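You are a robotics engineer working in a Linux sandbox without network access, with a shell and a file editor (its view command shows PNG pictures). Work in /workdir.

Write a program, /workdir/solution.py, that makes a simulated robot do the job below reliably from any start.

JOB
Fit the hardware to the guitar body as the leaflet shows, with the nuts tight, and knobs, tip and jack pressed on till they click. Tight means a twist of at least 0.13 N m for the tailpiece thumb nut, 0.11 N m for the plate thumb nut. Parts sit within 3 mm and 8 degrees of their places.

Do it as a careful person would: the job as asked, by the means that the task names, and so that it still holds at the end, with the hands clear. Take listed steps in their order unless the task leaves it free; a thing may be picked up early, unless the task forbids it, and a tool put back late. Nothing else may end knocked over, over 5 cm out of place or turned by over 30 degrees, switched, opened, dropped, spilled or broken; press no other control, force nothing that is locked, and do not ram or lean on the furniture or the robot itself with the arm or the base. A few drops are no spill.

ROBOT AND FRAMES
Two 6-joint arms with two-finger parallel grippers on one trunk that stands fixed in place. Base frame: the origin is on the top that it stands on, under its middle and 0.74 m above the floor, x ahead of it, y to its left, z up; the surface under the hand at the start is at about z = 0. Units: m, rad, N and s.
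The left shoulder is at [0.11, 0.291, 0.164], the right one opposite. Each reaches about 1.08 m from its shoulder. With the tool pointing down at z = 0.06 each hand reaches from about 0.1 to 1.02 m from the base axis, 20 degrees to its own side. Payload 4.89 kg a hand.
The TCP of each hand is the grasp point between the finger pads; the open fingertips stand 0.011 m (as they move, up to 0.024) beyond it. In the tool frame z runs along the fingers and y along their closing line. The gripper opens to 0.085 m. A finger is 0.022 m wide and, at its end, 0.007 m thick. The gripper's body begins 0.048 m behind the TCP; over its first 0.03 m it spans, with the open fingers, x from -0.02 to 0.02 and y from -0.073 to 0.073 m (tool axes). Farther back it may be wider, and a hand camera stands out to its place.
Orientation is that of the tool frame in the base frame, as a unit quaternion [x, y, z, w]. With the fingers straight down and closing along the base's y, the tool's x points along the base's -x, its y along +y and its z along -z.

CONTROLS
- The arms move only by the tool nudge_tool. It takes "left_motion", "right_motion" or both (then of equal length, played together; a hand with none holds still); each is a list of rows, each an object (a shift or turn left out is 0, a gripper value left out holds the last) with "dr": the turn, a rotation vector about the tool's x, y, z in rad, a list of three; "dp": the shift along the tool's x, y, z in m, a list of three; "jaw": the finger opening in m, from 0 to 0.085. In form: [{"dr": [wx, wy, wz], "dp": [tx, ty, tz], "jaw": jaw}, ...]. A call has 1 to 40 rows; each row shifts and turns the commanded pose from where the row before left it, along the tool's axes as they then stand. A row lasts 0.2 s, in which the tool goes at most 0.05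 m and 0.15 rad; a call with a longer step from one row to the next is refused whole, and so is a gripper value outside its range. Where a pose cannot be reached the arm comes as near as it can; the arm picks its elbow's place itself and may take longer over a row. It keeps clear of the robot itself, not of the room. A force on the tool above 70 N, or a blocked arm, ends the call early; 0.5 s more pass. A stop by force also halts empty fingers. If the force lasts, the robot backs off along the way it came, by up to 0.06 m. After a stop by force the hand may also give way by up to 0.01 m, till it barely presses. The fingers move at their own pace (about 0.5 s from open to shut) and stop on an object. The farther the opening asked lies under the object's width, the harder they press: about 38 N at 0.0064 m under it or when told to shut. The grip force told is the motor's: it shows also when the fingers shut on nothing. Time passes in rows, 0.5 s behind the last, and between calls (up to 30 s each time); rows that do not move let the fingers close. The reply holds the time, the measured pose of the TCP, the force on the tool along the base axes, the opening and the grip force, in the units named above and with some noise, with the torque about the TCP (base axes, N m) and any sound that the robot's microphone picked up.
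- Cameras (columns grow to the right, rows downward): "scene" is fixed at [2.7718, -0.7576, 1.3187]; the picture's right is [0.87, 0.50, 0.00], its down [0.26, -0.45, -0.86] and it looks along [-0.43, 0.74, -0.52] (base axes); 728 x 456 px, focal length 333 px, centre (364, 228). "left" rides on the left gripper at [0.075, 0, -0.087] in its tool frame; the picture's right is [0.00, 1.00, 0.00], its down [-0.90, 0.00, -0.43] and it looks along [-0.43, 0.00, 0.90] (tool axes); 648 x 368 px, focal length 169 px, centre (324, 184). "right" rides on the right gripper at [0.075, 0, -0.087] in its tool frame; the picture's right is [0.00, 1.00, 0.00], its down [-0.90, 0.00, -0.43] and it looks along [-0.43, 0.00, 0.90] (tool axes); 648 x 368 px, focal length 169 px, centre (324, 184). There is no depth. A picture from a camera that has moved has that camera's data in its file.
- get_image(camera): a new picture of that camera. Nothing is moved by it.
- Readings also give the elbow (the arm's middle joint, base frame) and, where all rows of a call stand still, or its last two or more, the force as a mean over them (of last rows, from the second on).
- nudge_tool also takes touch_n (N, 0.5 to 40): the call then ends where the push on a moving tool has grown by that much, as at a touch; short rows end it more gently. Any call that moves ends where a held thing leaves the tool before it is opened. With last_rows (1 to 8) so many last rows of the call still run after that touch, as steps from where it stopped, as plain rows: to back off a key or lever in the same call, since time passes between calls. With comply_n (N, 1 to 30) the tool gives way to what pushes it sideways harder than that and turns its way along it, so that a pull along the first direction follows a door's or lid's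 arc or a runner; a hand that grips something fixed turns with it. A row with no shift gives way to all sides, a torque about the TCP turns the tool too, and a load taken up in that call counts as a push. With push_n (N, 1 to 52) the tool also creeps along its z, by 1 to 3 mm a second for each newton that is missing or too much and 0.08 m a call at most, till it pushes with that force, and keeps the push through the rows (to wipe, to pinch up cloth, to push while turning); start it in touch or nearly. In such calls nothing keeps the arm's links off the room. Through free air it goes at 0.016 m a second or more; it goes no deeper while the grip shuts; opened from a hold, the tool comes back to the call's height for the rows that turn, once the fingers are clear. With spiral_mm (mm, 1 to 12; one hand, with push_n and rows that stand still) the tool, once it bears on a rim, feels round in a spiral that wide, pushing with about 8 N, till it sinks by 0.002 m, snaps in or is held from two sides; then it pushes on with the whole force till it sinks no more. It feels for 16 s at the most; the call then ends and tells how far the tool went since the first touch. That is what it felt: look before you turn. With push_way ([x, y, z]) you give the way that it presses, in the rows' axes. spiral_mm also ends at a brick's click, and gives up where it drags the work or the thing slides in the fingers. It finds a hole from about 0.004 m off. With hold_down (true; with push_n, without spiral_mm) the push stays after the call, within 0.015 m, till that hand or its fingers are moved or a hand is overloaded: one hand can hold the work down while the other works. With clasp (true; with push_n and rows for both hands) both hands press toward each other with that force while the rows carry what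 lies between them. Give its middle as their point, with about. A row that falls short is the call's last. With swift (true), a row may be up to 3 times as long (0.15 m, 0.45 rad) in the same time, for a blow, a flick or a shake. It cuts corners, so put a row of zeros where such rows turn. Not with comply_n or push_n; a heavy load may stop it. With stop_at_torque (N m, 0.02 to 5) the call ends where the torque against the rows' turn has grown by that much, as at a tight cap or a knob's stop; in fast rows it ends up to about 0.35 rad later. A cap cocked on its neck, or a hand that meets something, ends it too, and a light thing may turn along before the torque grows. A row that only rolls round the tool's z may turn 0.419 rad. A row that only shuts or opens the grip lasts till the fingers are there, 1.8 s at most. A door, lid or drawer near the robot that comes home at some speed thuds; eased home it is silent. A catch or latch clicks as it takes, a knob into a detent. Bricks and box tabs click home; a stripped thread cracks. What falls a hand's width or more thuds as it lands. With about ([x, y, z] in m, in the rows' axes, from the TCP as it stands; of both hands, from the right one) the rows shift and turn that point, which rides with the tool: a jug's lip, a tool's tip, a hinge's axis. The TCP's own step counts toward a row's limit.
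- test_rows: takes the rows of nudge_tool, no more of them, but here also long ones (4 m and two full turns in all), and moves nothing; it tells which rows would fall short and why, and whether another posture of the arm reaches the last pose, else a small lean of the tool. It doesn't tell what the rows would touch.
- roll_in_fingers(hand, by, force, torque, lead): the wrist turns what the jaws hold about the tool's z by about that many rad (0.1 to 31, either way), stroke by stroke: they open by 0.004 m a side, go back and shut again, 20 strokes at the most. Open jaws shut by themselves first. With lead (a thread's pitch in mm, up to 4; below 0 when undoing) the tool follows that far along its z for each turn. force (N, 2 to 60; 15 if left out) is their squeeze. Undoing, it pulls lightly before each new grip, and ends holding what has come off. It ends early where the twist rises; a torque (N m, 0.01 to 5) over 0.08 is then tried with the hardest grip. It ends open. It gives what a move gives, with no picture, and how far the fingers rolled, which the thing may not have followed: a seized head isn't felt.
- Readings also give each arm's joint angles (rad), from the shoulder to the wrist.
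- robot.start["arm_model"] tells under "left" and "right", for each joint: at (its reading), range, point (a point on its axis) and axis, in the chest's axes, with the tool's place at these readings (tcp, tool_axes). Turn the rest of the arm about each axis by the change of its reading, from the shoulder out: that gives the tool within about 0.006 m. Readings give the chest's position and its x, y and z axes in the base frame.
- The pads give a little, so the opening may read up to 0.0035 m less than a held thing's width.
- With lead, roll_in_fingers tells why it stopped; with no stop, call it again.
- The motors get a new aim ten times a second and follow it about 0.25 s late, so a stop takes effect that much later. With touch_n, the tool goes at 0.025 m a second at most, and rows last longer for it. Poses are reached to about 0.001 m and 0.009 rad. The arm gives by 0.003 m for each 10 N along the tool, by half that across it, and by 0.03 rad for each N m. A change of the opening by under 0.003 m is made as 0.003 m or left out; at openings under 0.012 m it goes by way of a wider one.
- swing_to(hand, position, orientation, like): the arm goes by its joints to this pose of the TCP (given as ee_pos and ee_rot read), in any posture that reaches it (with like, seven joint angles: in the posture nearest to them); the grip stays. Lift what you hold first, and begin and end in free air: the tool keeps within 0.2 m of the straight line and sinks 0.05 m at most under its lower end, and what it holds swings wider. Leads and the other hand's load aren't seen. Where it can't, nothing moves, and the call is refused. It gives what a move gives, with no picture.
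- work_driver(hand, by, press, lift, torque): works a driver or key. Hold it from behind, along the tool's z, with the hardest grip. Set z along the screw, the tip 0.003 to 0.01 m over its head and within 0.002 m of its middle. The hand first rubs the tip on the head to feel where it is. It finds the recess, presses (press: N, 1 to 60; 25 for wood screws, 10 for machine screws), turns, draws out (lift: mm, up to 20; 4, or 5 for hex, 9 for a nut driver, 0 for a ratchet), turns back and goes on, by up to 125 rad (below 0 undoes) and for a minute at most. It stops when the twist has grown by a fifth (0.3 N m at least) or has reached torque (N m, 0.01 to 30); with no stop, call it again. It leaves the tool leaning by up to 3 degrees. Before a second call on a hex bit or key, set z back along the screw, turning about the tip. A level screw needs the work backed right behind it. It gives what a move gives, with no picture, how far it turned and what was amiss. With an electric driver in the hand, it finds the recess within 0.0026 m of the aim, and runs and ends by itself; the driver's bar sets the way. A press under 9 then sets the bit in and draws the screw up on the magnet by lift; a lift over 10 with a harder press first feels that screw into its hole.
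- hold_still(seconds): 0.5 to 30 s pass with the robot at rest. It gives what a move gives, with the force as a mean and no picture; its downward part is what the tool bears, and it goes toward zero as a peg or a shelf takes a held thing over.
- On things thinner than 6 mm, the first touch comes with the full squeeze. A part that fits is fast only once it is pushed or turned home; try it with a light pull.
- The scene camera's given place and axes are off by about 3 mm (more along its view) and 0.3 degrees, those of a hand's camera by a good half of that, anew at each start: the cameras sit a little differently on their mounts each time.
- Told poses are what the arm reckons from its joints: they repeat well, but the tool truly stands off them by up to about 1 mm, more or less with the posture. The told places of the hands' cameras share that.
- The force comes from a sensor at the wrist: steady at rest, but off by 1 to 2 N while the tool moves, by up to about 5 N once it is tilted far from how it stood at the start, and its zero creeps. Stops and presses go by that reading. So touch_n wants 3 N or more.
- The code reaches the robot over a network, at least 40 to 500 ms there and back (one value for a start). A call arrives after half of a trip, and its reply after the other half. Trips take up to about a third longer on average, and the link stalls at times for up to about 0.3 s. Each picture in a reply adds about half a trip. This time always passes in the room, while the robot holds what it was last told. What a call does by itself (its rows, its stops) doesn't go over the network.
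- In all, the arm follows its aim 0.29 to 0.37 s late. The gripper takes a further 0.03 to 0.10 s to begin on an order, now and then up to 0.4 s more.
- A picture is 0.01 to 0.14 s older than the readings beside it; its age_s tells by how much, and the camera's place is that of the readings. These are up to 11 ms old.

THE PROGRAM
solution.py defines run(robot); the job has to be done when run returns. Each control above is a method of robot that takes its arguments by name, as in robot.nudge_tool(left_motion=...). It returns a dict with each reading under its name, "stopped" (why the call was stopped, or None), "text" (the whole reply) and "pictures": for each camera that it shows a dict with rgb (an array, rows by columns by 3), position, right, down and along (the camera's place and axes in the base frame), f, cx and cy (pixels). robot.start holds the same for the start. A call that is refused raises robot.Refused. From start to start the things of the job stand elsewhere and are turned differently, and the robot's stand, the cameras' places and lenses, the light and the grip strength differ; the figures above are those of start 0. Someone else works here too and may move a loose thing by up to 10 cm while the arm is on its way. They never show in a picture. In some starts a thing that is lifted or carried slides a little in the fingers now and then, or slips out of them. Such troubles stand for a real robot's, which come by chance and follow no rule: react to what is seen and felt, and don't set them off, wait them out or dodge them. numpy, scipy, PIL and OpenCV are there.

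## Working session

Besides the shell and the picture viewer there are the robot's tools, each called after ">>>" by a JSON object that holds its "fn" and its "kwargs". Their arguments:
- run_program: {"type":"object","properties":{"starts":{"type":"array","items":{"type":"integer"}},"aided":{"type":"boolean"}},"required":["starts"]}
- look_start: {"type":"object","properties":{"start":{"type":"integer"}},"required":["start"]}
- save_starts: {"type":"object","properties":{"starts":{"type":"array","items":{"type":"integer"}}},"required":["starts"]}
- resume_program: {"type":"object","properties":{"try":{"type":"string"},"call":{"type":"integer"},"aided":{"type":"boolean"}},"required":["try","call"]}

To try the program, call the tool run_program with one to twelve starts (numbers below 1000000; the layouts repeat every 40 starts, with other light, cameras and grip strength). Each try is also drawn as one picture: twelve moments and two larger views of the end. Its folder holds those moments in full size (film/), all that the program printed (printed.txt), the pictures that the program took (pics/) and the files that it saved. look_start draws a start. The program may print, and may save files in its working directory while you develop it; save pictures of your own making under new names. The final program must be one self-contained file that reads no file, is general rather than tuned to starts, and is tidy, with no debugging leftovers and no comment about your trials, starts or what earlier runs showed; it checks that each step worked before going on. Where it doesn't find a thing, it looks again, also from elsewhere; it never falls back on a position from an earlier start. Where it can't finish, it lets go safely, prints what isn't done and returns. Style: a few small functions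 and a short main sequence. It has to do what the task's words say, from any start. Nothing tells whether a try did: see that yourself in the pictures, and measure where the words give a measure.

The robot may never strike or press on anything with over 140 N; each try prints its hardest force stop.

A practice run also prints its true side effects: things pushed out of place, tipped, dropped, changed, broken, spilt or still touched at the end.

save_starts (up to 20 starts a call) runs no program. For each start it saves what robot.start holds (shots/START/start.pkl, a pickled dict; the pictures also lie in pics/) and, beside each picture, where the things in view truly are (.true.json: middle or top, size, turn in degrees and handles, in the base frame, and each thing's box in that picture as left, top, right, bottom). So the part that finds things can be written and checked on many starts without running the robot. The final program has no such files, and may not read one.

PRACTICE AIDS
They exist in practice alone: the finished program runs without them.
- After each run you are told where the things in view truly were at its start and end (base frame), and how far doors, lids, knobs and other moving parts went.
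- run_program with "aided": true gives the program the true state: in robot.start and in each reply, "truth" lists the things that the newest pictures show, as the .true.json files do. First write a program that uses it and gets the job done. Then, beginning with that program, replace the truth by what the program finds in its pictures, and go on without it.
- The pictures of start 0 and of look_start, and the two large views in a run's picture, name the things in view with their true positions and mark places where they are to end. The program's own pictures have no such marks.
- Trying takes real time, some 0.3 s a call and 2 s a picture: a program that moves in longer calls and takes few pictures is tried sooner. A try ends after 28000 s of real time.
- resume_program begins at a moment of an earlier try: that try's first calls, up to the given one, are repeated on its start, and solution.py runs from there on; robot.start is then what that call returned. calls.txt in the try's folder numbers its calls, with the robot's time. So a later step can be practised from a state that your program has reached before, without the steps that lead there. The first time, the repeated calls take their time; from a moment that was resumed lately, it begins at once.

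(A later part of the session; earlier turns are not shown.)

>>> {"fn": "run_program", "kwargs": {"starts": [5,1,33,25,39,12,31,17,36,15], "aided": true}}

```text
start 5: the program ran to its end; ended at 3774 s after 1735 calls; force stops 0; side effects: none; picture: runs/030_start5/film.png
truly, at the start (base frame, m): bare guitar body middle [0.568, 0.32, 0.034], turned 90.0 degrees; cream pickup middle [0.71, 0.044, 0.023], turned -100.0 degrees; pickup ring middle [0.546, 0.021, 0.013], turned 26.0 degrees; black pickup middle [0.622, 0.011, 0.023], turned 180.0 degrees; pickup ring middle [0.408, 0.021, 0.013], turned 11.0 degrees; guitar bridge middle [0.743, -0.137, 0.007], turned -59.0 degrees; tailpiece middle [0.407, -0.097, 0.016], turned -147.0 degrees; control plate middle [0.57, 0.608, 0.024], turned 180.0 degrees; bridge collar middle [0.64, 0.681, 0.013], turned 158.0 degrees; bridge collar middle [0.724, 0.748, 0.013], turned -162.0 degrees; tailpiece thumb nut middle [0.587, 0.706, 0.015], turned 165.0 degrees; tailpiece thumb nut middle [0.696, 0.608, 0.015], turned 52.0 degrees; barrel jack middle [0.612, 0.822, 0.009], turned -54.0 degrees; plate thumb nut middle [0.597, 0.672, 0.014], turned 90.0 degrees; plate thumb nut middle [0.526, 0.679, 0.014], turned 62.0 degrees; guitar knob middle [0.668, 0.745, 0.018], turned 94.0 degrees
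truly, at the end (base frame, m): bare guitar body middle [0.563, 0.317, 0.034], turned 91.0 degrees; cream pickup middle [0.564, 0.256, 0.042], turned 91.0 degrees; pickup ring middle [0.564, 0.255, 0.048], turned -89.0 degrees; black pickup middle [0.563, 0.342, 0.042], turned 91.0 degrees; pickup ring middle [0.564, 0.341, 0.048], turned -89.0 degrees; guitar bridge middle [0.563, 0.389, 0.059], turned 91.0 degrees; tailpiece middle [0.562, 0.437, 0.053], turned 91.0 degrees; control plate middle [0.465, 0.417, 0.048], turned 90.0 degrees; tailpiece thumb nut middle [0.603, 0.438, 0.065], turned 12.0 degrees; plate thumb nut middle [0.464, 0.493, 0.051], turned -37.0 degrees; guitar knob middle [0.465, 0.397, 0.058], turned -105.0 degrees
All parts are fitted and checked.

start 1: the program ran to its end; ended at 4589 s after 2337 calls; force stops 2, the hardest at 70 N; side effects: axe knob0 is still touched; picture: runs/030_start1/film.png
truly, at the start (base frame, m): bare guitar body middle [0.602, 0.179, 0.034], turned 91.0 degrees; cream pickup middle [0.72, -0.282, 0.021], turned 166.0 degrees; pickup ring middle [0.583, -0.143, 0.013], turned -179.0 degrees; black pickup middle [0.67, -0.121, 0.023], turned 20.0 degrees; pickup ring middle [0.497, -0.145, 0.013], turned -179.0 degrees; guitar bridge middle [0.785, -0.26, 0.016], turned 19.0 degrees; tailpiece middle [0.529, -0.218, 0.016], turned 91.0 degrees; control plate middle [0.62, 0.458, 0.024], turned 180.0 degrees; tailpiece thumb nut middle [0.766, 0.481, 0.015], turned 28.0 degrees; tailpiece thumb nut middle [0.7, 0.58, 0.015], turned 90.0 degrees; guitar knob middle [0.594, 0.522, 0.018], turned 90.0 degrees; guitar knob middle [0.598, 0.564, 0.018], turned -168.0 degrees; guitar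 knob middle [0.541, 0.522, 0.018], turned 90.0 degrees; green parts board middle [0.62, -0.178, 0.005], turned 91.0 degrees; pink jack plug middle [0.25, 0.546, 0.016], turned 178.0 degrees; blue jack plug middle [0.29, 0.546, 0.016], turned 1.0 degrees
truly, at the end (base frame, m): bare guitar body middle [0.601, 0.181, 0.034], turned 91.0 degrees; tailpiece middle [0.599, 0.302, 0.053], turned -89.0 degrees; control plate middle [0.502, 0.28, 0.048], turned 91.0 degrees; tailpiece thumb nut middle [0.599, 0.371, 0.053], turned 157.0 degrees; tailpiece thumb nut middle [0.64, 0.303, 0.065], turned 131.0 degrees; barrel jack middle [0.605, 0.419, 0.018], turned -21.0 degrees; plate thumb nut middle [0.501, 0.356, 0.051], turned 57.0 degrees; guitar knob middle [0.594, 0.378, 0.075], turned 65.0 degrees; guitar knob middle [0.537, 0.417, 0.018], turned 134.0 degrees; brown parts board middle [0.644, 0.507, 0.005], turned 93.0 degrees; boxed pickup middle [0.585, 0.45, -0.16], turned 90.0 degrees; orange jack plug middle [0.398, 0.546, 0.016], turned 1.0 degrees; red goods board middle [0.51, 0.45, -0.175], turned 90.0 degrees; orange jack plug middle [0.364, 0.546, 0.016], turned 0.0 degrees; brown mailer right inner wall middle [0.49, 0.283, -0.178], turned to 0.0 degrees (shut 90.0, open 0.0); blue jack plug middle [0.324, 0.546, 0.016], turned 178.0 degrees
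truly, parts that move: brown mailer right outer wall turns from 90 (shut) to 0 (open) degrees: 0 at the start, 0 to 0 on the way, 0 at the end; brown mailer right inner wall turns from 90 (shut) to 0 (open) degrees: 0 at the start, 0 to 0 on the way, 0 at the end; brown mailer front wall turns from 90 (shut) to 0 (open) degrees: 0 at the start, 0 to 0 on the way, 0 at the end; brown mailer left front ear turns from 90 (shut) to 0 (open) degrees: -0 at the start, -0 to -0 on the way, -0 at the end; brown mailer left outer wall turns from 90 (shut) to 0 (open) degrees: 0 at the start, 0 to 0 on the way, 0 at the end; brown mailer left inner wall turns from 90 (shut) to 0 (open) degrees: 0 at the start, 0 to 0 on the way, 0 at the end
GAVE UP 9 tailpiece thumb nut Trouble
GAVE UP 10 barrel jack SeatTimeout
GAVE UP 16 guitar knob SeatTimeout
cut short

start 33: the program ran to its end; ended at 3522 s after 2070 calls; force stops 0; side effects: none; picture: runs/030_start33/film.png
truly, at the start (base frame, m): bare guitar body middle [0.568, 0.171, 0.034], turned 93.0 degrees; cream pickup middle [0.666, -0.255, 0.023], turned 35.0 degrees; pickup ring middle [0.534, -0.139, 0.013], turned -180.0 degrees; black pickup middle [0.622, -0.139, 0.023], turned 180.0 degrees; pickup ring middle [0.448, -0.139, 0.013], turned 180.0 degrees; guitar bridge middle [0.547, -0.259, 0.016], turned -115.0 degrees; tailpiece middle [0.758, -0.205, 0.009], turned 94.0 degrees; control plate middle [0.57, 0.458, 0.024], turned 180.0 degrees; bridge collar middle [0.698, 0.476, 0.013], turned -83.0 degrees; bridge collar middle [0.683, 0.511, 0.013], turned 169.0 degrees; tailpiece thumb nut middle [0.65, 0.522, 0.015], turned 90.0 degrees; tailpiece thumb nut middle [0.646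, 0.592, 0.015], turned -108.0 degrees; barrel jack middle [0.532, 0.609, 0.02], turned 16.0 degrees; plate thumb nut middle [0.682, 0.605, 0.014], turned 85.0 degrees; plate thumb nut middle [0.565, 0.565, 0.014], turned -73.0 degrees; guitar knob middle [0.544, 0.522, 0.018], turned 90.0 degrees
truly, at the end (base frame, m): bare guitar body middle [0.567, 0.173, 0.034], turned 92.0 degrees; cream pickup middle [0.569, 0.112, 0.042], turned 92.0 degrees; pickup ring middle [0.565, 0.197, 0.048], turned 91.0 degrees; black pickup middle [0.566, 0.198, 0.042], turned 91.0 degrees; pickup ring middle [0.568, 0.111, 0.048], turned 92.0 degrees; guitar bridge middle [0.566, 0.245, 0.059], turned -88.0 degrees; tailpiece middle [0.564, 0.294, 0.053], turned -88.0 degrees; control plate middle [0.502, 0.234, 0.061], turned 129.0 degrees; tailpiece thumb nut middle [0.605, 0.295, 0.065], turned 13.0 degrees; tailpiece thumb nut middle [0.556, 0.367, 0.053], turned -9.0 degrees; barrel jack middle [0.634, 0.351, 0.049], turned 109.0 degrees; plate thumb nut middle [0.69, 0.605, 0.014], turned 89.0 degrees; plate thumb nut middle [0.575, 0.557, 0.014], turned -69.0 degrees; guitar knob middle [0.557, 0.514, 0.018], turned 94.0 degrees; guitar knob middle [0.538, 0.559, 0.018], turned 36.0 degrees; guitar knob middle [0.503, 0.517, 0.018], turned 108.0 degrees
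truly, parts that move: brown mailer front wall turns from 90 (shut) to 0 (open) degrees: 0 at the start, 0 to 0 on the way, 0 at the end; brown mailer right front ear turns from 90 (shut) to 0 (open) degrees: -0 at the start, -0 to -0 on the way, -0 at the end; brown mailer left front ear turns from 90 (shut) to 0 (open) degrees: -0 at the start, -0 to -0 on the way, -0 at the end
GAVE UP 9 tailpiece thumb nut SeatTimeout
GAVE UP 10 barrel jack Trouble
GAVE UP 11 control plate Trouble
cut short

start 25: the program ran to its end; ended at 3563 s after 1872 calls; force stops 0; side effects: none; picture: runs/030_start25/film.png
truly, at the start (base frame, m): bare guitar body middle [0.571, 0.326, 0.034], turned 92.0 degrees; cream pickup middle [0.739, -0.068, 0.022], turned 36.0 degrees; pickup ring middle [0.534, -0.008, 0.013], turned 179.0 degrees; black pickup middle [0.622, -0.009, 0.023], turned 179.0 degrees; pickup ring middle [0.393, 0.006, 0.011], turned -101.0 degrees; guitar bridge middle [0.4, -0.125, 0.016], turned 86.0 degrees; tailpiece middle [0.411, -0.079, 0.016], turned 86.0 degrees; control plate middle [0.57, 0.608, 0.024], turned 180.0 degrees; tailpiece thumb nut middle [0.635, 0.665, 0.015], turned 178.0 degrees; barrel jack middle [0.723, 0.602, 0.02], turned -150.0 degrees; guitar knob middle [0.669, 0.673, 0.018], turned -163.0 degrees; guitar knob middle [0.491, 0.672, 0.018], turned 90.0 degrees; switch tip middle [0.496, 0.706, 0.015], turned -108.0 degrees; guitar leaflet middle [0.267, 0.319, 0.133], turned 91.0 degrees; orange jack plug middle [0.348, 0.696, 0.016], turned 1.0 degrees; orange jack plug middle [0.314, 0.696, 0.016], turned 0.0 degrees
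truly, at the end (base frame, m): bare guitar body middle [0.57, 0.326, 0.034], turned 92.0 degrees; cream pickup middle [0.694, 0.082, 0.014], turned -106.0 degrees; pickup ring middle [0.57, 0.349, 0.048], turned 92.0 degrees; black pickup middle [0.57, 0.35, 0.042], turned 92.0 degrees; pickup ring middle [0.455, 0.161, 0.027], turned -17.0 degrees; guitar bridge middle [0.568, 0.396, 0.059], turned -88.0 degrees; tailpiece middle [0.566, 0.447, 0.053], turned 91.0 degrees; control plate middle [0.57, 0.608, 0.024], turned -180.0 degrees; bridge collar middle [0.605, 0.397, 0.048], turned 114.0 degrees; tailpiece thumb nut middle [0.607, 0.448, 0.065], turned 107.0 degrees; tailpiece thumb nut middle [0.629, 0.597, 0.028], turned 111.0 degrees; barrel jack middle [0.723, 0.602, 0.02], turned -150.0 degrees; plate thumb nut middle [0.59, 0.684, 0.014], turned 65.0 degrees; plate thumb nut middle [0.597, 0.73, 0.014], turned 90.0 degrees; guitar knob middle [0.669, 0.673, 0.018], turned -163.0 degrees; brown parts board middle [0.57, 0.67, 0.005], turned 90.0 degrees
truly, parts that move: brown mailer right outer wall turns from 90 (shut) to 0 (open) degrees: 0 at the start, 0 to 0 on the way, 0 at the end; brown mailer right inner wall turns from 90 (shut) to 0 (open) degrees: 0 at the start, 0 to 0 on the way, 0 at the end; brown mailer front wall turns from 90 (shut) to 0 (open) degrees: 0 at the start, 0 to 0 on the way, 0 at the end; brown mailer left front ear turns from 90 (shut) to 0 (open) degrees: -0 at the start, -0 to -0 on the way, -0 at the end; brown mailer left outer wall turns from 90 (shut) to 0 (open) degrees: 0 at the start, 0 to 0 on the way, 0 at the end; brown mailer left inner wall turns from 90 (shut) to 0 (open) degrees: 0 at the start, 0 to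 0 on the way, 0 at the end
GAVE UP 0 cream pickup Trouble
GAVE UP 3 pickup ring SeatTimeout
GAVE UP 9 tailpiece thumb nut SeatTimeout
cut short

start 39: the program ran to its end; ended at 3710 s after 2430 calls; force stops 0; side effects: none; picture: runs/030_start39/film.png
truly, at the start (base frame, m): bare guitar body middle [0.569, 0.277, 0.034], turned 91.0 degrees; cream pickup middle [0.733, -0.018, 0.023], turned -91.0 degrees; pickup ring middle [0.534, -0.039, 0.013], turned 180.0 degrees; black pickup middle [0.605, -0.03, 0.023], turned 18.0 degrees; pickup ring middle [0.395, -0.028, 0.012], turned 108.0 degrees; guitar bridge middle [0.715, -0.167, 0.016], turned -88.0 degrees; tailpiece middle [0.409, -0.128, 0.016], turned 40.0 degrees; control plate middle [0.57, 0.558, 0.024], turned -180.0 degrees; tailpiece thumb nut middle [0.65, 0.622, 0.015], turned 90.0 degrees; tailpiece thumb nut middle [0.581, 0.655, 0.015], turned -165.0 degrees; barrel jack middle [0.413, 0.733, 0.009], turned -1.0 degrees; plate thumb nut middle [0.67, 0.659, 0.014], turned 168.0 degrees; plate thumb nut middle [0.615, 0.689, 0.014], turned 66.0 degrees; guitar knob middle [0.725, 0.669, 0.018], turned 95.0 degrees; guitar knob middle [0.544, 0.68, 0.018], turned 90.0 degrees; guitar knob middle [0.684, 0.572, 0.018], turned -89.0 degrees
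truly, at the end (base frame, m): bare guitar body middle [0.569, 0.275, 0.034], turned 91.0 degrees; cream pickup middle [0.57, 0.214, 0.042], turned -89.0 degrees; pickup ring middle [0.569, 0.301, 0.048], turned 90.0 degrees; black pickup middle [0.568, 0.301, 0.042], turned -89.0 degrees; pickup ring middle [0.569, 0.214, 0.048], turned 91.0 degrees; guitar bridge middle [0.568, 0.347, 0.059], turned 90.0 degrees; tailpiece middle [0.568, 0.396, 0.053], turned 91.0 degrees; control plate middle [0.568, 0.557, 0.024], turned 178.0 degrees; bridge collar middle [0.605, 0.347, 0.048], turned -104.0 degrees; tailpiece thumb nut middle [0.568, 0.437, 0.049], turned -25.0 degrees; tailpiece thumb nut middle [0.563, 0.477, 0.07], turned -23.0 degrees; barrel jack middle [0.562, 0.476, 0.054], turned 58.0 degrees; plate thumb nut middle [0.672, 0.658, 0.014], turned 168.0 degrees; guitar knob middle [0.727, 0.668, 0.018], turned 95.0 degrees; guitar knob middle [0.686, 0.571, 0.018], turned -89.0 degrees; brown parts board middle [0.572, 0.62, 0.005], turned 90.0 degrees
GAVE UP 8 tailpiece thumb nut SeatTimeout
GAVE UP 9 tailpiece thumb nut SeatTimeout
GAVE UP 10 barrel jack SeatTimeout
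cut short

start 12: the program ran to its end; ended at 3015 s after 1214 calls; force stops 0; side effects: none; picture: runs/030_start12/film.png
truly, at the start (base frame, m): bare guitar body middle [0.628, 0.221, 0.034], turned 93.0 degrees; cream pickup middle [0.761, -0.129, 0.023], turned -78.0 degrees; pickup ring middle [0.589, -0.098, 0.013], turned -177.0 degrees; black pickup middle [0.677, -0.094, 0.023], turned -177.0 degrees; pickup ring middle [0.354, -0.05, 0.004], turned -179.0 degrees; guitar bridge middle [0.743, -0.226, 0.015], turned -144.0 degrees; tailpiece middle [0.594, -0.213, 0.016], turned -145.0 degrees; control plate middle [0.596, 0.507, 0.024], turned -177.0 degrees; tailpiece thumb nut middle [0.707, 0.634, 0.015], turned -122.0 degrees; tailpiece thumb nut middle [0.604, 0.557, 0.015], turned 109.0 degrees; barrel jack middle [0.435, 0.62, 0.009], turned -131.0 degrees; plate thumb nut middle [0.737, 0.533, 0.014], turned -38.0 degrees; plate thumb nut middle [0.645, 0.555, 0.014], turned -57.0 degrees; guitar knob middle [0.654, 0.635, 0.018], turned 160.0 degrees; guitar knob middle [0.594, 0.63, 0.018], turned 90.0 degrees; guitar knob middle [0.666, 0.596, 0.018], turned 100.0 degrees
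truly, at the end (base frame, m): bare guitar body middle [0.626, 0.221, 0.034], turned 93.0 degrees; cream pickup middle [0.63, 0.16, 0.042], turned -87.0 degrees; pickup ring middle [0.626, 0.245, 0.048], turned 93.0 degrees; black pickup middle [0.625, 0.245, 0.042], turned 93.0 degrees; pickup ring middle [0.629, 0.16, 0.048], turned 93.0 degrees; guitar bridge middle [0.623, 0.292, 0.059], turned -87.0 degrees; tailpiece middle [0.621, 0.342, 0.053], turned 93.0 degrees; control plate middle [0.525, 0.318, 0.048], turned 93.0 degrees; tailpiece thumb nut middle [0.579, 0.34, 0.065], turned -77.0 degrees; tailpiece thumb nut middle [0.661, 0.344, 0.065], turned 154.0 degrees; barrel jack middle [0.692, 0.401, 0.042], turned 26.0 degrees; plate thumb nut middle [0.528, 0.241, 0.051], turned 39.0 degrees; plate thumb nut middle [0.52, 0.393, 0.051], turned 18.0 degrees; guitar knob middle [0.524, 0.33, 0.058], turned -48.0 degrees; guitar knob middle [0.523, 0.362, 0.058], turned 161.0 degrees; guitar knob middle [0.526, 0.298, 0.058], turned -139.0 degrees
truly, parts that move: brown mailer lid turns from 90 (shut) to 0 (open) degrees: -0 at the start, -0 to -0 on the way, -0 at the end; brown mailer right outer wall turns from 90 (shut) to 0 (open) degrees: 0 at the start, 0 to 0 on the way, 0 at the end; brown mailer right inner wall turns from 90 (shut) to 0 (open) degrees: 0 at the start, 0 to 0 on the way, 0 at the end; brown mailer front wall turns from 90 (shut) to 0 (open) degrees: 0 at the start, 0 to 0 on the way, 0 at the end; brown mailer back wall turns from 90 (shut) to 0 (open) degrees: -0 at the start, -0 to -0 on the way, -0 at the end; brown mailer left outer wall turns from 90 (shut) to 0 (open) degrees: 0 at the start, 0 to 0 on the way, 0 at the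 end; brown mailer left inner wall turns from 90 (shut) to 0 (open) degrees: 0 at the start, 0 to 0 on the way, 0 at the end
All parts are fitted and checked.

start 31: the program ran to its end; ended at 4883 s after 2484 calls; force stops 0; side effects: none; picture: runs/030_start31/film.png
truly, at the start (base frame, m): bare guitar body middle [0.618, 0.17, 0.034], turned 90.0 degrees; cream pickup middle [0.784, -0.169, 0.023], turned -90.0 degrees; pickup ring middle [0.584, -0.139, 0.013], turned -180.0 degrees; black pickup middle [0.672, -0.091, 0.023], turned -88.0 degrees; pickup ring middle [0.446, -0.126, 0.011], turned -169.0 degrees; guitar bridge middle [0.727, -0.25, 0.016], turned 131.0 degrees; tailpiece middle [0.646, -0.248, 0.016], turned 0.0 degrees; control plate middle [0.62, 0.458, 0.024], turned -180.0 degrees; tailpiece thumb nut middle [0.688, 0.503, 0.015], turned -144.0 degrees; tailpiece thumb nut middle [0.714, 0.544, 0.015], turned -96.0 degrees; barrel jack middle [0.785, 0.367, 0.01], turned -130.0 degrees; plate thumb nut middle [0.635, 0.535, 0.014], turned 151.0 degrees; plate thumb nut middle [0.647, 0.58, 0.014], turned 90.0 degrees; guitar knob middle [0.775, 0.568, 0.018], turned -75.0 degrees; guitar knob middle [0.585, 0.596, 0.018], turned 168.0 degrees; guitar knob middle [0.736, 0.473, 0.018], turned 49.0 degrees
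truly, at the end (base frame, m): bare guitar body middle [0.607, 0.164, 0.034], turned 89.0 degrees; cream pickup middle [0.607, 0.104, 0.042], turned -91.0 degrees; pickup ring middle [0.606, 0.189, 0.048], turned 89.0 degrees; black pickup middle [0.607, 0.189, 0.042], turned -91.0 degrees; pickup ring middle [0.608, 0.104, 0.048], turned 89.0 degrees; guitar bridge middle [0.606, 0.269, 0.051], turned 90.0 degrees; tailpiece middle [0.607, 0.285, 0.053], turned -90.0 degrees; control plate middle [0.511, 0.266, 0.048], turned 89.0 degrees; tailpiece thumb nut middle [0.567, 0.285, 0.065], turned 5.0 degrees; tailpiece thumb nut middle [0.649, 0.285, 0.065], turned -109.0 degrees; barrel jack middle [0.683, 0.339, 0.042], turned 22.0 degrees; guitar knob middle [0.512, 0.31, 0.058], turned 34.0 degrees; guitar knob middle [0.511, 0.278, 0.058], turned 92.0 degrees; guitar knob middle [0.511, 0.246, 0.058], turned 95.0 degrees; green band t-shirt middle [0.461, -0.444, 0.046], its own corners (two of the hem, then the upper outer ends) [[0.363, -0.401, 0.002], [0.395, -0.42, 0.001], [0.365, -0.484, 0.03], [0.365, -0.469, 0.004]], the middle of its top edge [0.52, -0.465, 0.079], 13% lying open
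GAVE UP 5 bridge collar SeatTimeout
GAVE UP 7 guitar bridge SeatTimeout
Not fitted: bridge collar, guitar bridge.

start 17: the program ran to its end; ended at 4823 s after 2000 calls; force stops 1, the hardest at 70 N; side effects: none; picture: runs/030_start17/film.png
truly, at the start (base frame, m): bare guitar body middle [0.579, 0.278, 0.034], turned 89.0 degrees; cream pickup middle [0.732, -0.02, 0.023], turned -23.0 degrees; pickup ring middle [0.532, -0.038, 0.013], turned -180.0 degrees; black pickup middle [0.595, -0.014, 0.023], turned 170.0 degrees; pickup ring middle [0.392, -0.02, 0.012], turned 60.0 degrees; guitar bridge middle [0.716, -0.176, 0.015], turned -180.0 degrees; tailpiece middle [0.635, -0.12, 0.016], turned 55.0 degrees; control plate middle [0.57, 0.558, 0.024], turned -180.0 degrees; bridge collar middle [0.724, 0.61, 0.013], turned -60.0 degrees; bridge collar middle [0.495, 0.666, 0.013], turned 121.0 degrees; tailpiece thumb nut middle [0.546, 0.702, 0.015], turned -122.0 degrees; tailpiece thumb nut middle [0.65, 0.68, 0.015], turned 90.0 degrees; barrel jack middle [0.468, 0.727, 0.009], turned 149.0 degrees; plate thumb nut middle [0.659, 0.632, 0.014], turned -12.0 degrees; plate thumb nut middle [0.596, 0.597, 0.014], turned -107.0 degrees; guitar knob middle [0.532, 0.615, 0.018], turned 11.0 degrees
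truly, at the end (base frame, m): bare guitar body middle [0.578, 0.278, 0.034], turned 89.0 degrees; cream pickup middle [0.577, 0.217, 0.042], turned -91.0 degrees; pickup ring middle [0.58, 0.301, 0.048], turned 89.0 degrees; black pickup middle [0.579, 0.302, 0.042], turned 89.0 degrees; pickup ring middle [0.578, 0.217, 0.048], turned 89.0 degrees; guitar bridge middle [0.579, 0.349, 0.059], turned 89.0 degrees; tailpiece middle [0.58, 0.399, 0.053], turned 89.0 degrees; control plate middle [0.482, 0.38, 0.048], turned 89.0 degrees; tailpiece thumb nut middle [0.621, 0.398, 0.065], turned 106.0 degrees; barrel jack middle [0.655, 0.453, 0.042], turned -139.0 degrees; guitar knob middle [0.482, 0.36, 0.058], turned 170.0 degrees; guitar knob middle [0.482, 0.392, 0.058], turned 1.0 degrees
GAVE UP 9 tailpiece thumb nut SeatTimeout
Not fitted: tailpiece thumb nut.

start 36: the program ran to its end; ended at 4683 s after 2254 calls; force stops 0; side effects: axe tailnut1 on the floor; picture: runs/030_start36/film.png
truly, at the start (base frame, m): bare guitar body middle [0.587, 0.27, 0.034], turned 89.0 degrees; cream pickup middle [0.718, -0.074, 0.023], turned 135.0 degrees; pickup ring middle [0.54, -0.04, 0.013], turned 179.0 degrees; black pickup middle [0.628, -0.041, 0.023], turned 179.0 degrees; pickup ring middle [0.423, -0.042, 0.013], turned 113.0 degrees; guitar bridge middle [0.504, -0.182, 0.007], turned -86.0 degrees; tailpiece middle [0.504, -0.138, 0.016], turned 89.0 degrees; control plate middle [0.57, 0.558, 0.024], turned 180.0 degrees; bridge collar middle [0.606, 0.632, 0.013], turned 174.0 degrees; bridge collar middle [0.662, 0.677, 0.013], turned 164.0 degrees; tailpiece thumb nut middle [0.66, 0.63, 0.015], turned 20.0 degrees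; tailpiece thumb nut middle [0.699, 0.556, 0.015], turned 31.0 degrees; barrel jack middle [0.618, 0.737, 0.009], turned -1.0 degrees; plate thumb nut middle [0.542, 0.607, 0.014], turned -126.0 degrees; plate thumb nut middle [0.597, 0.68, 0.014], turned 90.0 degrees; guitar knob middle [0.509, 0.68, 0.018], turned 8.0 degrees
truly, at the end (base frame, m): bare guitar body middle [0.581, 0.255, 0.034], turned 90.0 degrees; cream pickup middle [0.581, 0.194, 0.042], turned 89.0 degrees; pickup ring middle [0.58, 0.279, 0.048], turned 90.0 degrees; black pickup middle [0.581, 0.28, 0.042], turned 90.0 degrees; pickup ring middle [0.581, 0.195, 0.048], turned 88.0 degrees; guitar bridge middle [0.493, 0.207, 0.051], turned -50.0 degrees; tailpiece middle [0.581, 0.377, 0.053], turned 90.0 degrees; control plate middle [0.484, 0.357, 0.048], turned 90.0 degrees; tailpiece thumb nut middle [0.622, 0.376, 0.065], turned 146.0 degrees; barrel jack middle [0.657, 0.431, 0.042], turned 172.0 degrees; guitar knob middle [0.484, 0.401, 0.058], turned -132.0 degrees; guitar knob middle [0.484, 0.337, 0.058], turned -24.0 degrees; guitar knob middle [0.484, 0.369, 0.058], turned 66.0 degrees
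GAVE UP 7 guitar bridge SeatTimeout
GAVE UP 9 tailpiece thumb nut SeatTimeout
Not fitted: guitar bridge, tailpiece thumb nut.

start 15: the program ran to its end; ended at 3851 s after 2063 calls; force stops 0; side effects: none; picture: runs/030_start15/film.png
truly, at the start (base frame, m): bare guitar body middle [0.574, 0.223, 0.034], turned 89.0 degrees; cream pickup middle [0.7, -0.089, 0.023], turned 180.0 degrees; pickup ring middle [0.534, -0.089, 0.013], turned 180.0 degrees; black pickup middle [0.628, -0.073, 0.023], turned -151.0 degrees; pickup ring middle [0.376, -0.086, 0.01], turned -121.0 degrees; guitar bridge middle [0.657, -0.201, 0.016], turned 52.0 degrees; tailpiece middle [0.422, -0.198, 0.016], turned -125.0 degrees; control plate middle [0.57, 0.508, 0.024], turned 180.0 degrees; bridge collar middle [0.722, 0.647, 0.013], turned -117.0 degrees; bridge collar middle [0.684, 0.622, 0.013], turned 129.0 degrees; tailpiece thumb nut middle [0.65, 0.572, 0.015], turned 90.0 degrees; tailpiece thumb nut middle [0.544, 0.651, 0.015], turned 5.0 degrees; barrel jack middle [0.449, 0.565, 0.02], turned -97.0 degrees; plate thumb nut middle [0.522, 0.619, 0.014], turned -164.0 degrees; plate thumb nut middle [0.604, 0.562, 0.014], turned -76.0 degrees; guitar knob middle [0.701, 0.537, 0.018], turned -176.0 degrees
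truly, at the end (base frame, m): bare guitar body middle [0.575, 0.221, 0.034], turned 89.0 degrees; cream pickup middle [0.574, 0.16, 0.042], turned 89.0 degrees; pickup ring middle [0.576, 0.244, 0.048], turned 89.0 degrees; black pickup middle [0.576, 0.245, 0.042], turned 89.0 degrees; pickup ring middle [0.573, 0.161, 0.048], turned -91.0 degrees; guitar bridge middle [0.577, 0.291, 0.059], turned -91.0 degrees; tailpiece middle [0.579, 0.341, 0.053], turned 89.0 degrees; control plate middle [0.599, 0.297, 0.081], turned 151.0 degrees; bridge collar middle [0.54, 0.292, 0.048], turned -117.0 degrees; bridge collar middle [0.614, 0.29, 0.048], turned 114.0 degrees; tailpiece thumb nut middle [0.575, 0.413, 0.053], turned -12.0 degrees; tailpiece thumb nut middle [0.619, 0.341, 0.065], turned 55.0 degrees; plate thumb nut middle [0.511, 0.613, 0.014], turned -165.0 degrees; plate thumb nut middle [0.591, 0.554, 0.014], turned -78.0 degrees; guitar knob middle [0.691, 0.529, 0.018], turned -177.0 degrees; guitar knob middle [0.552, 0.577, 0.018], turned 155.0 degrees
GAVE UP 9 tailpiece thumb nut SeatTimeout
GAVE UP 10 barrel jack SeatTimeout
GAVE UP 11 control plate Trouble
cut short
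```

```bash
cd /workdir; ls; wc -l src/*.py
```

```text
__pycache__
build.py
dev
devlib.py
mlib.py
pics
runs
shots
sol.py
solution.py
src
src_028
src_029
start0
vlib.py
  282 src/a_core.py
  143 src/b_arm.py
  116 src/c_body.py
  175 src/d_parts.py
  174 src/e_bench.py
  140 src/f_find.py
  146 src/g_hold.py
  171 src/h_fit.py
 1347 total
```

```bash
cd /workdir; cat dev/notes.sh; for s in 17 1 33; do echo "=== $s"; bash dev/notes.sh 030_start$s 9 9 | cut -c1-220 | head -70; done
```

```text
#!/bin/bash
# notes.sh run [from_seat] [to_seat]
grep -E "^#|heard|leant|FORCE|left the tool" runs/$1/log.txt | sed -E 's/^([0-9]+) t[0-9]+ nudge ([lr]) (\[[^]]*\]).*left the tool.*/\1 DROP \3/; s/^([0-9]+) t[0-9]+ .*(FORCE [0-9]+).*/\1 \2/; s/^([0-9]+) t[0-9]+ .*(heard[^]]*).*/\1 \2/; s/the left arm did not get there.*left the tool.*/drop/; s/the right arm did not get there.*left the tool.*/drop/; s/^# //; s/  +/ /g; s/\[ /[/g; s/ \]/]/g; s/true tilt/tt/; s/\.( |\])/\1/g' | cut -c1-150 | tr '\n' '|' | sed -E 's/\|[0-9]+ =====/\n=====/g' | awk -v a=${2:--1} -v b=${3:-99} '{n=($1=="=====")?$2:-1; if(n>=a&&n<=b)print}'
=== 17
===== 9 tailpiece thumb nut t1986|773 sight 18 +----|777 see 41 1.21 /0.30 [399 37 -29] tilt 0 e[1 1 -1] tt0|779 measure 0.72|781 touch 0.6|783 pick l 17.6 at [0 0 -1]|784 DROP [542.1 459.6 120.3]|784 TROUBLE a part slip
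=== 1
===== 9 tailpiece thumb nut t1249|546 sight 13 +----|550 see 29 1.08 /0.21 [274 -170 -29] tilt 0 e[2 2 -1] tt0|552 measure 0.89|554 touch -0.5|556 pick l 17.8 at [0 0 -1]|557 DROP [649.2 378.9 121.2]|557 TROUBLE a part s
=== 33
===== 9 tailpiece thumb nut t1745|880 sight 22 -----|884 see 75 0.16 /0.13 [412 10 -24] tilt 97 [0.5 0.9 0.5] |888 see 76 0.17 /0.11 [412 10 -23] tilt 98 [0.4 0.9 3.7] |892 see 77 0.09 /0.08 [404 -140 -29] tilt 90 [0.5 0
```

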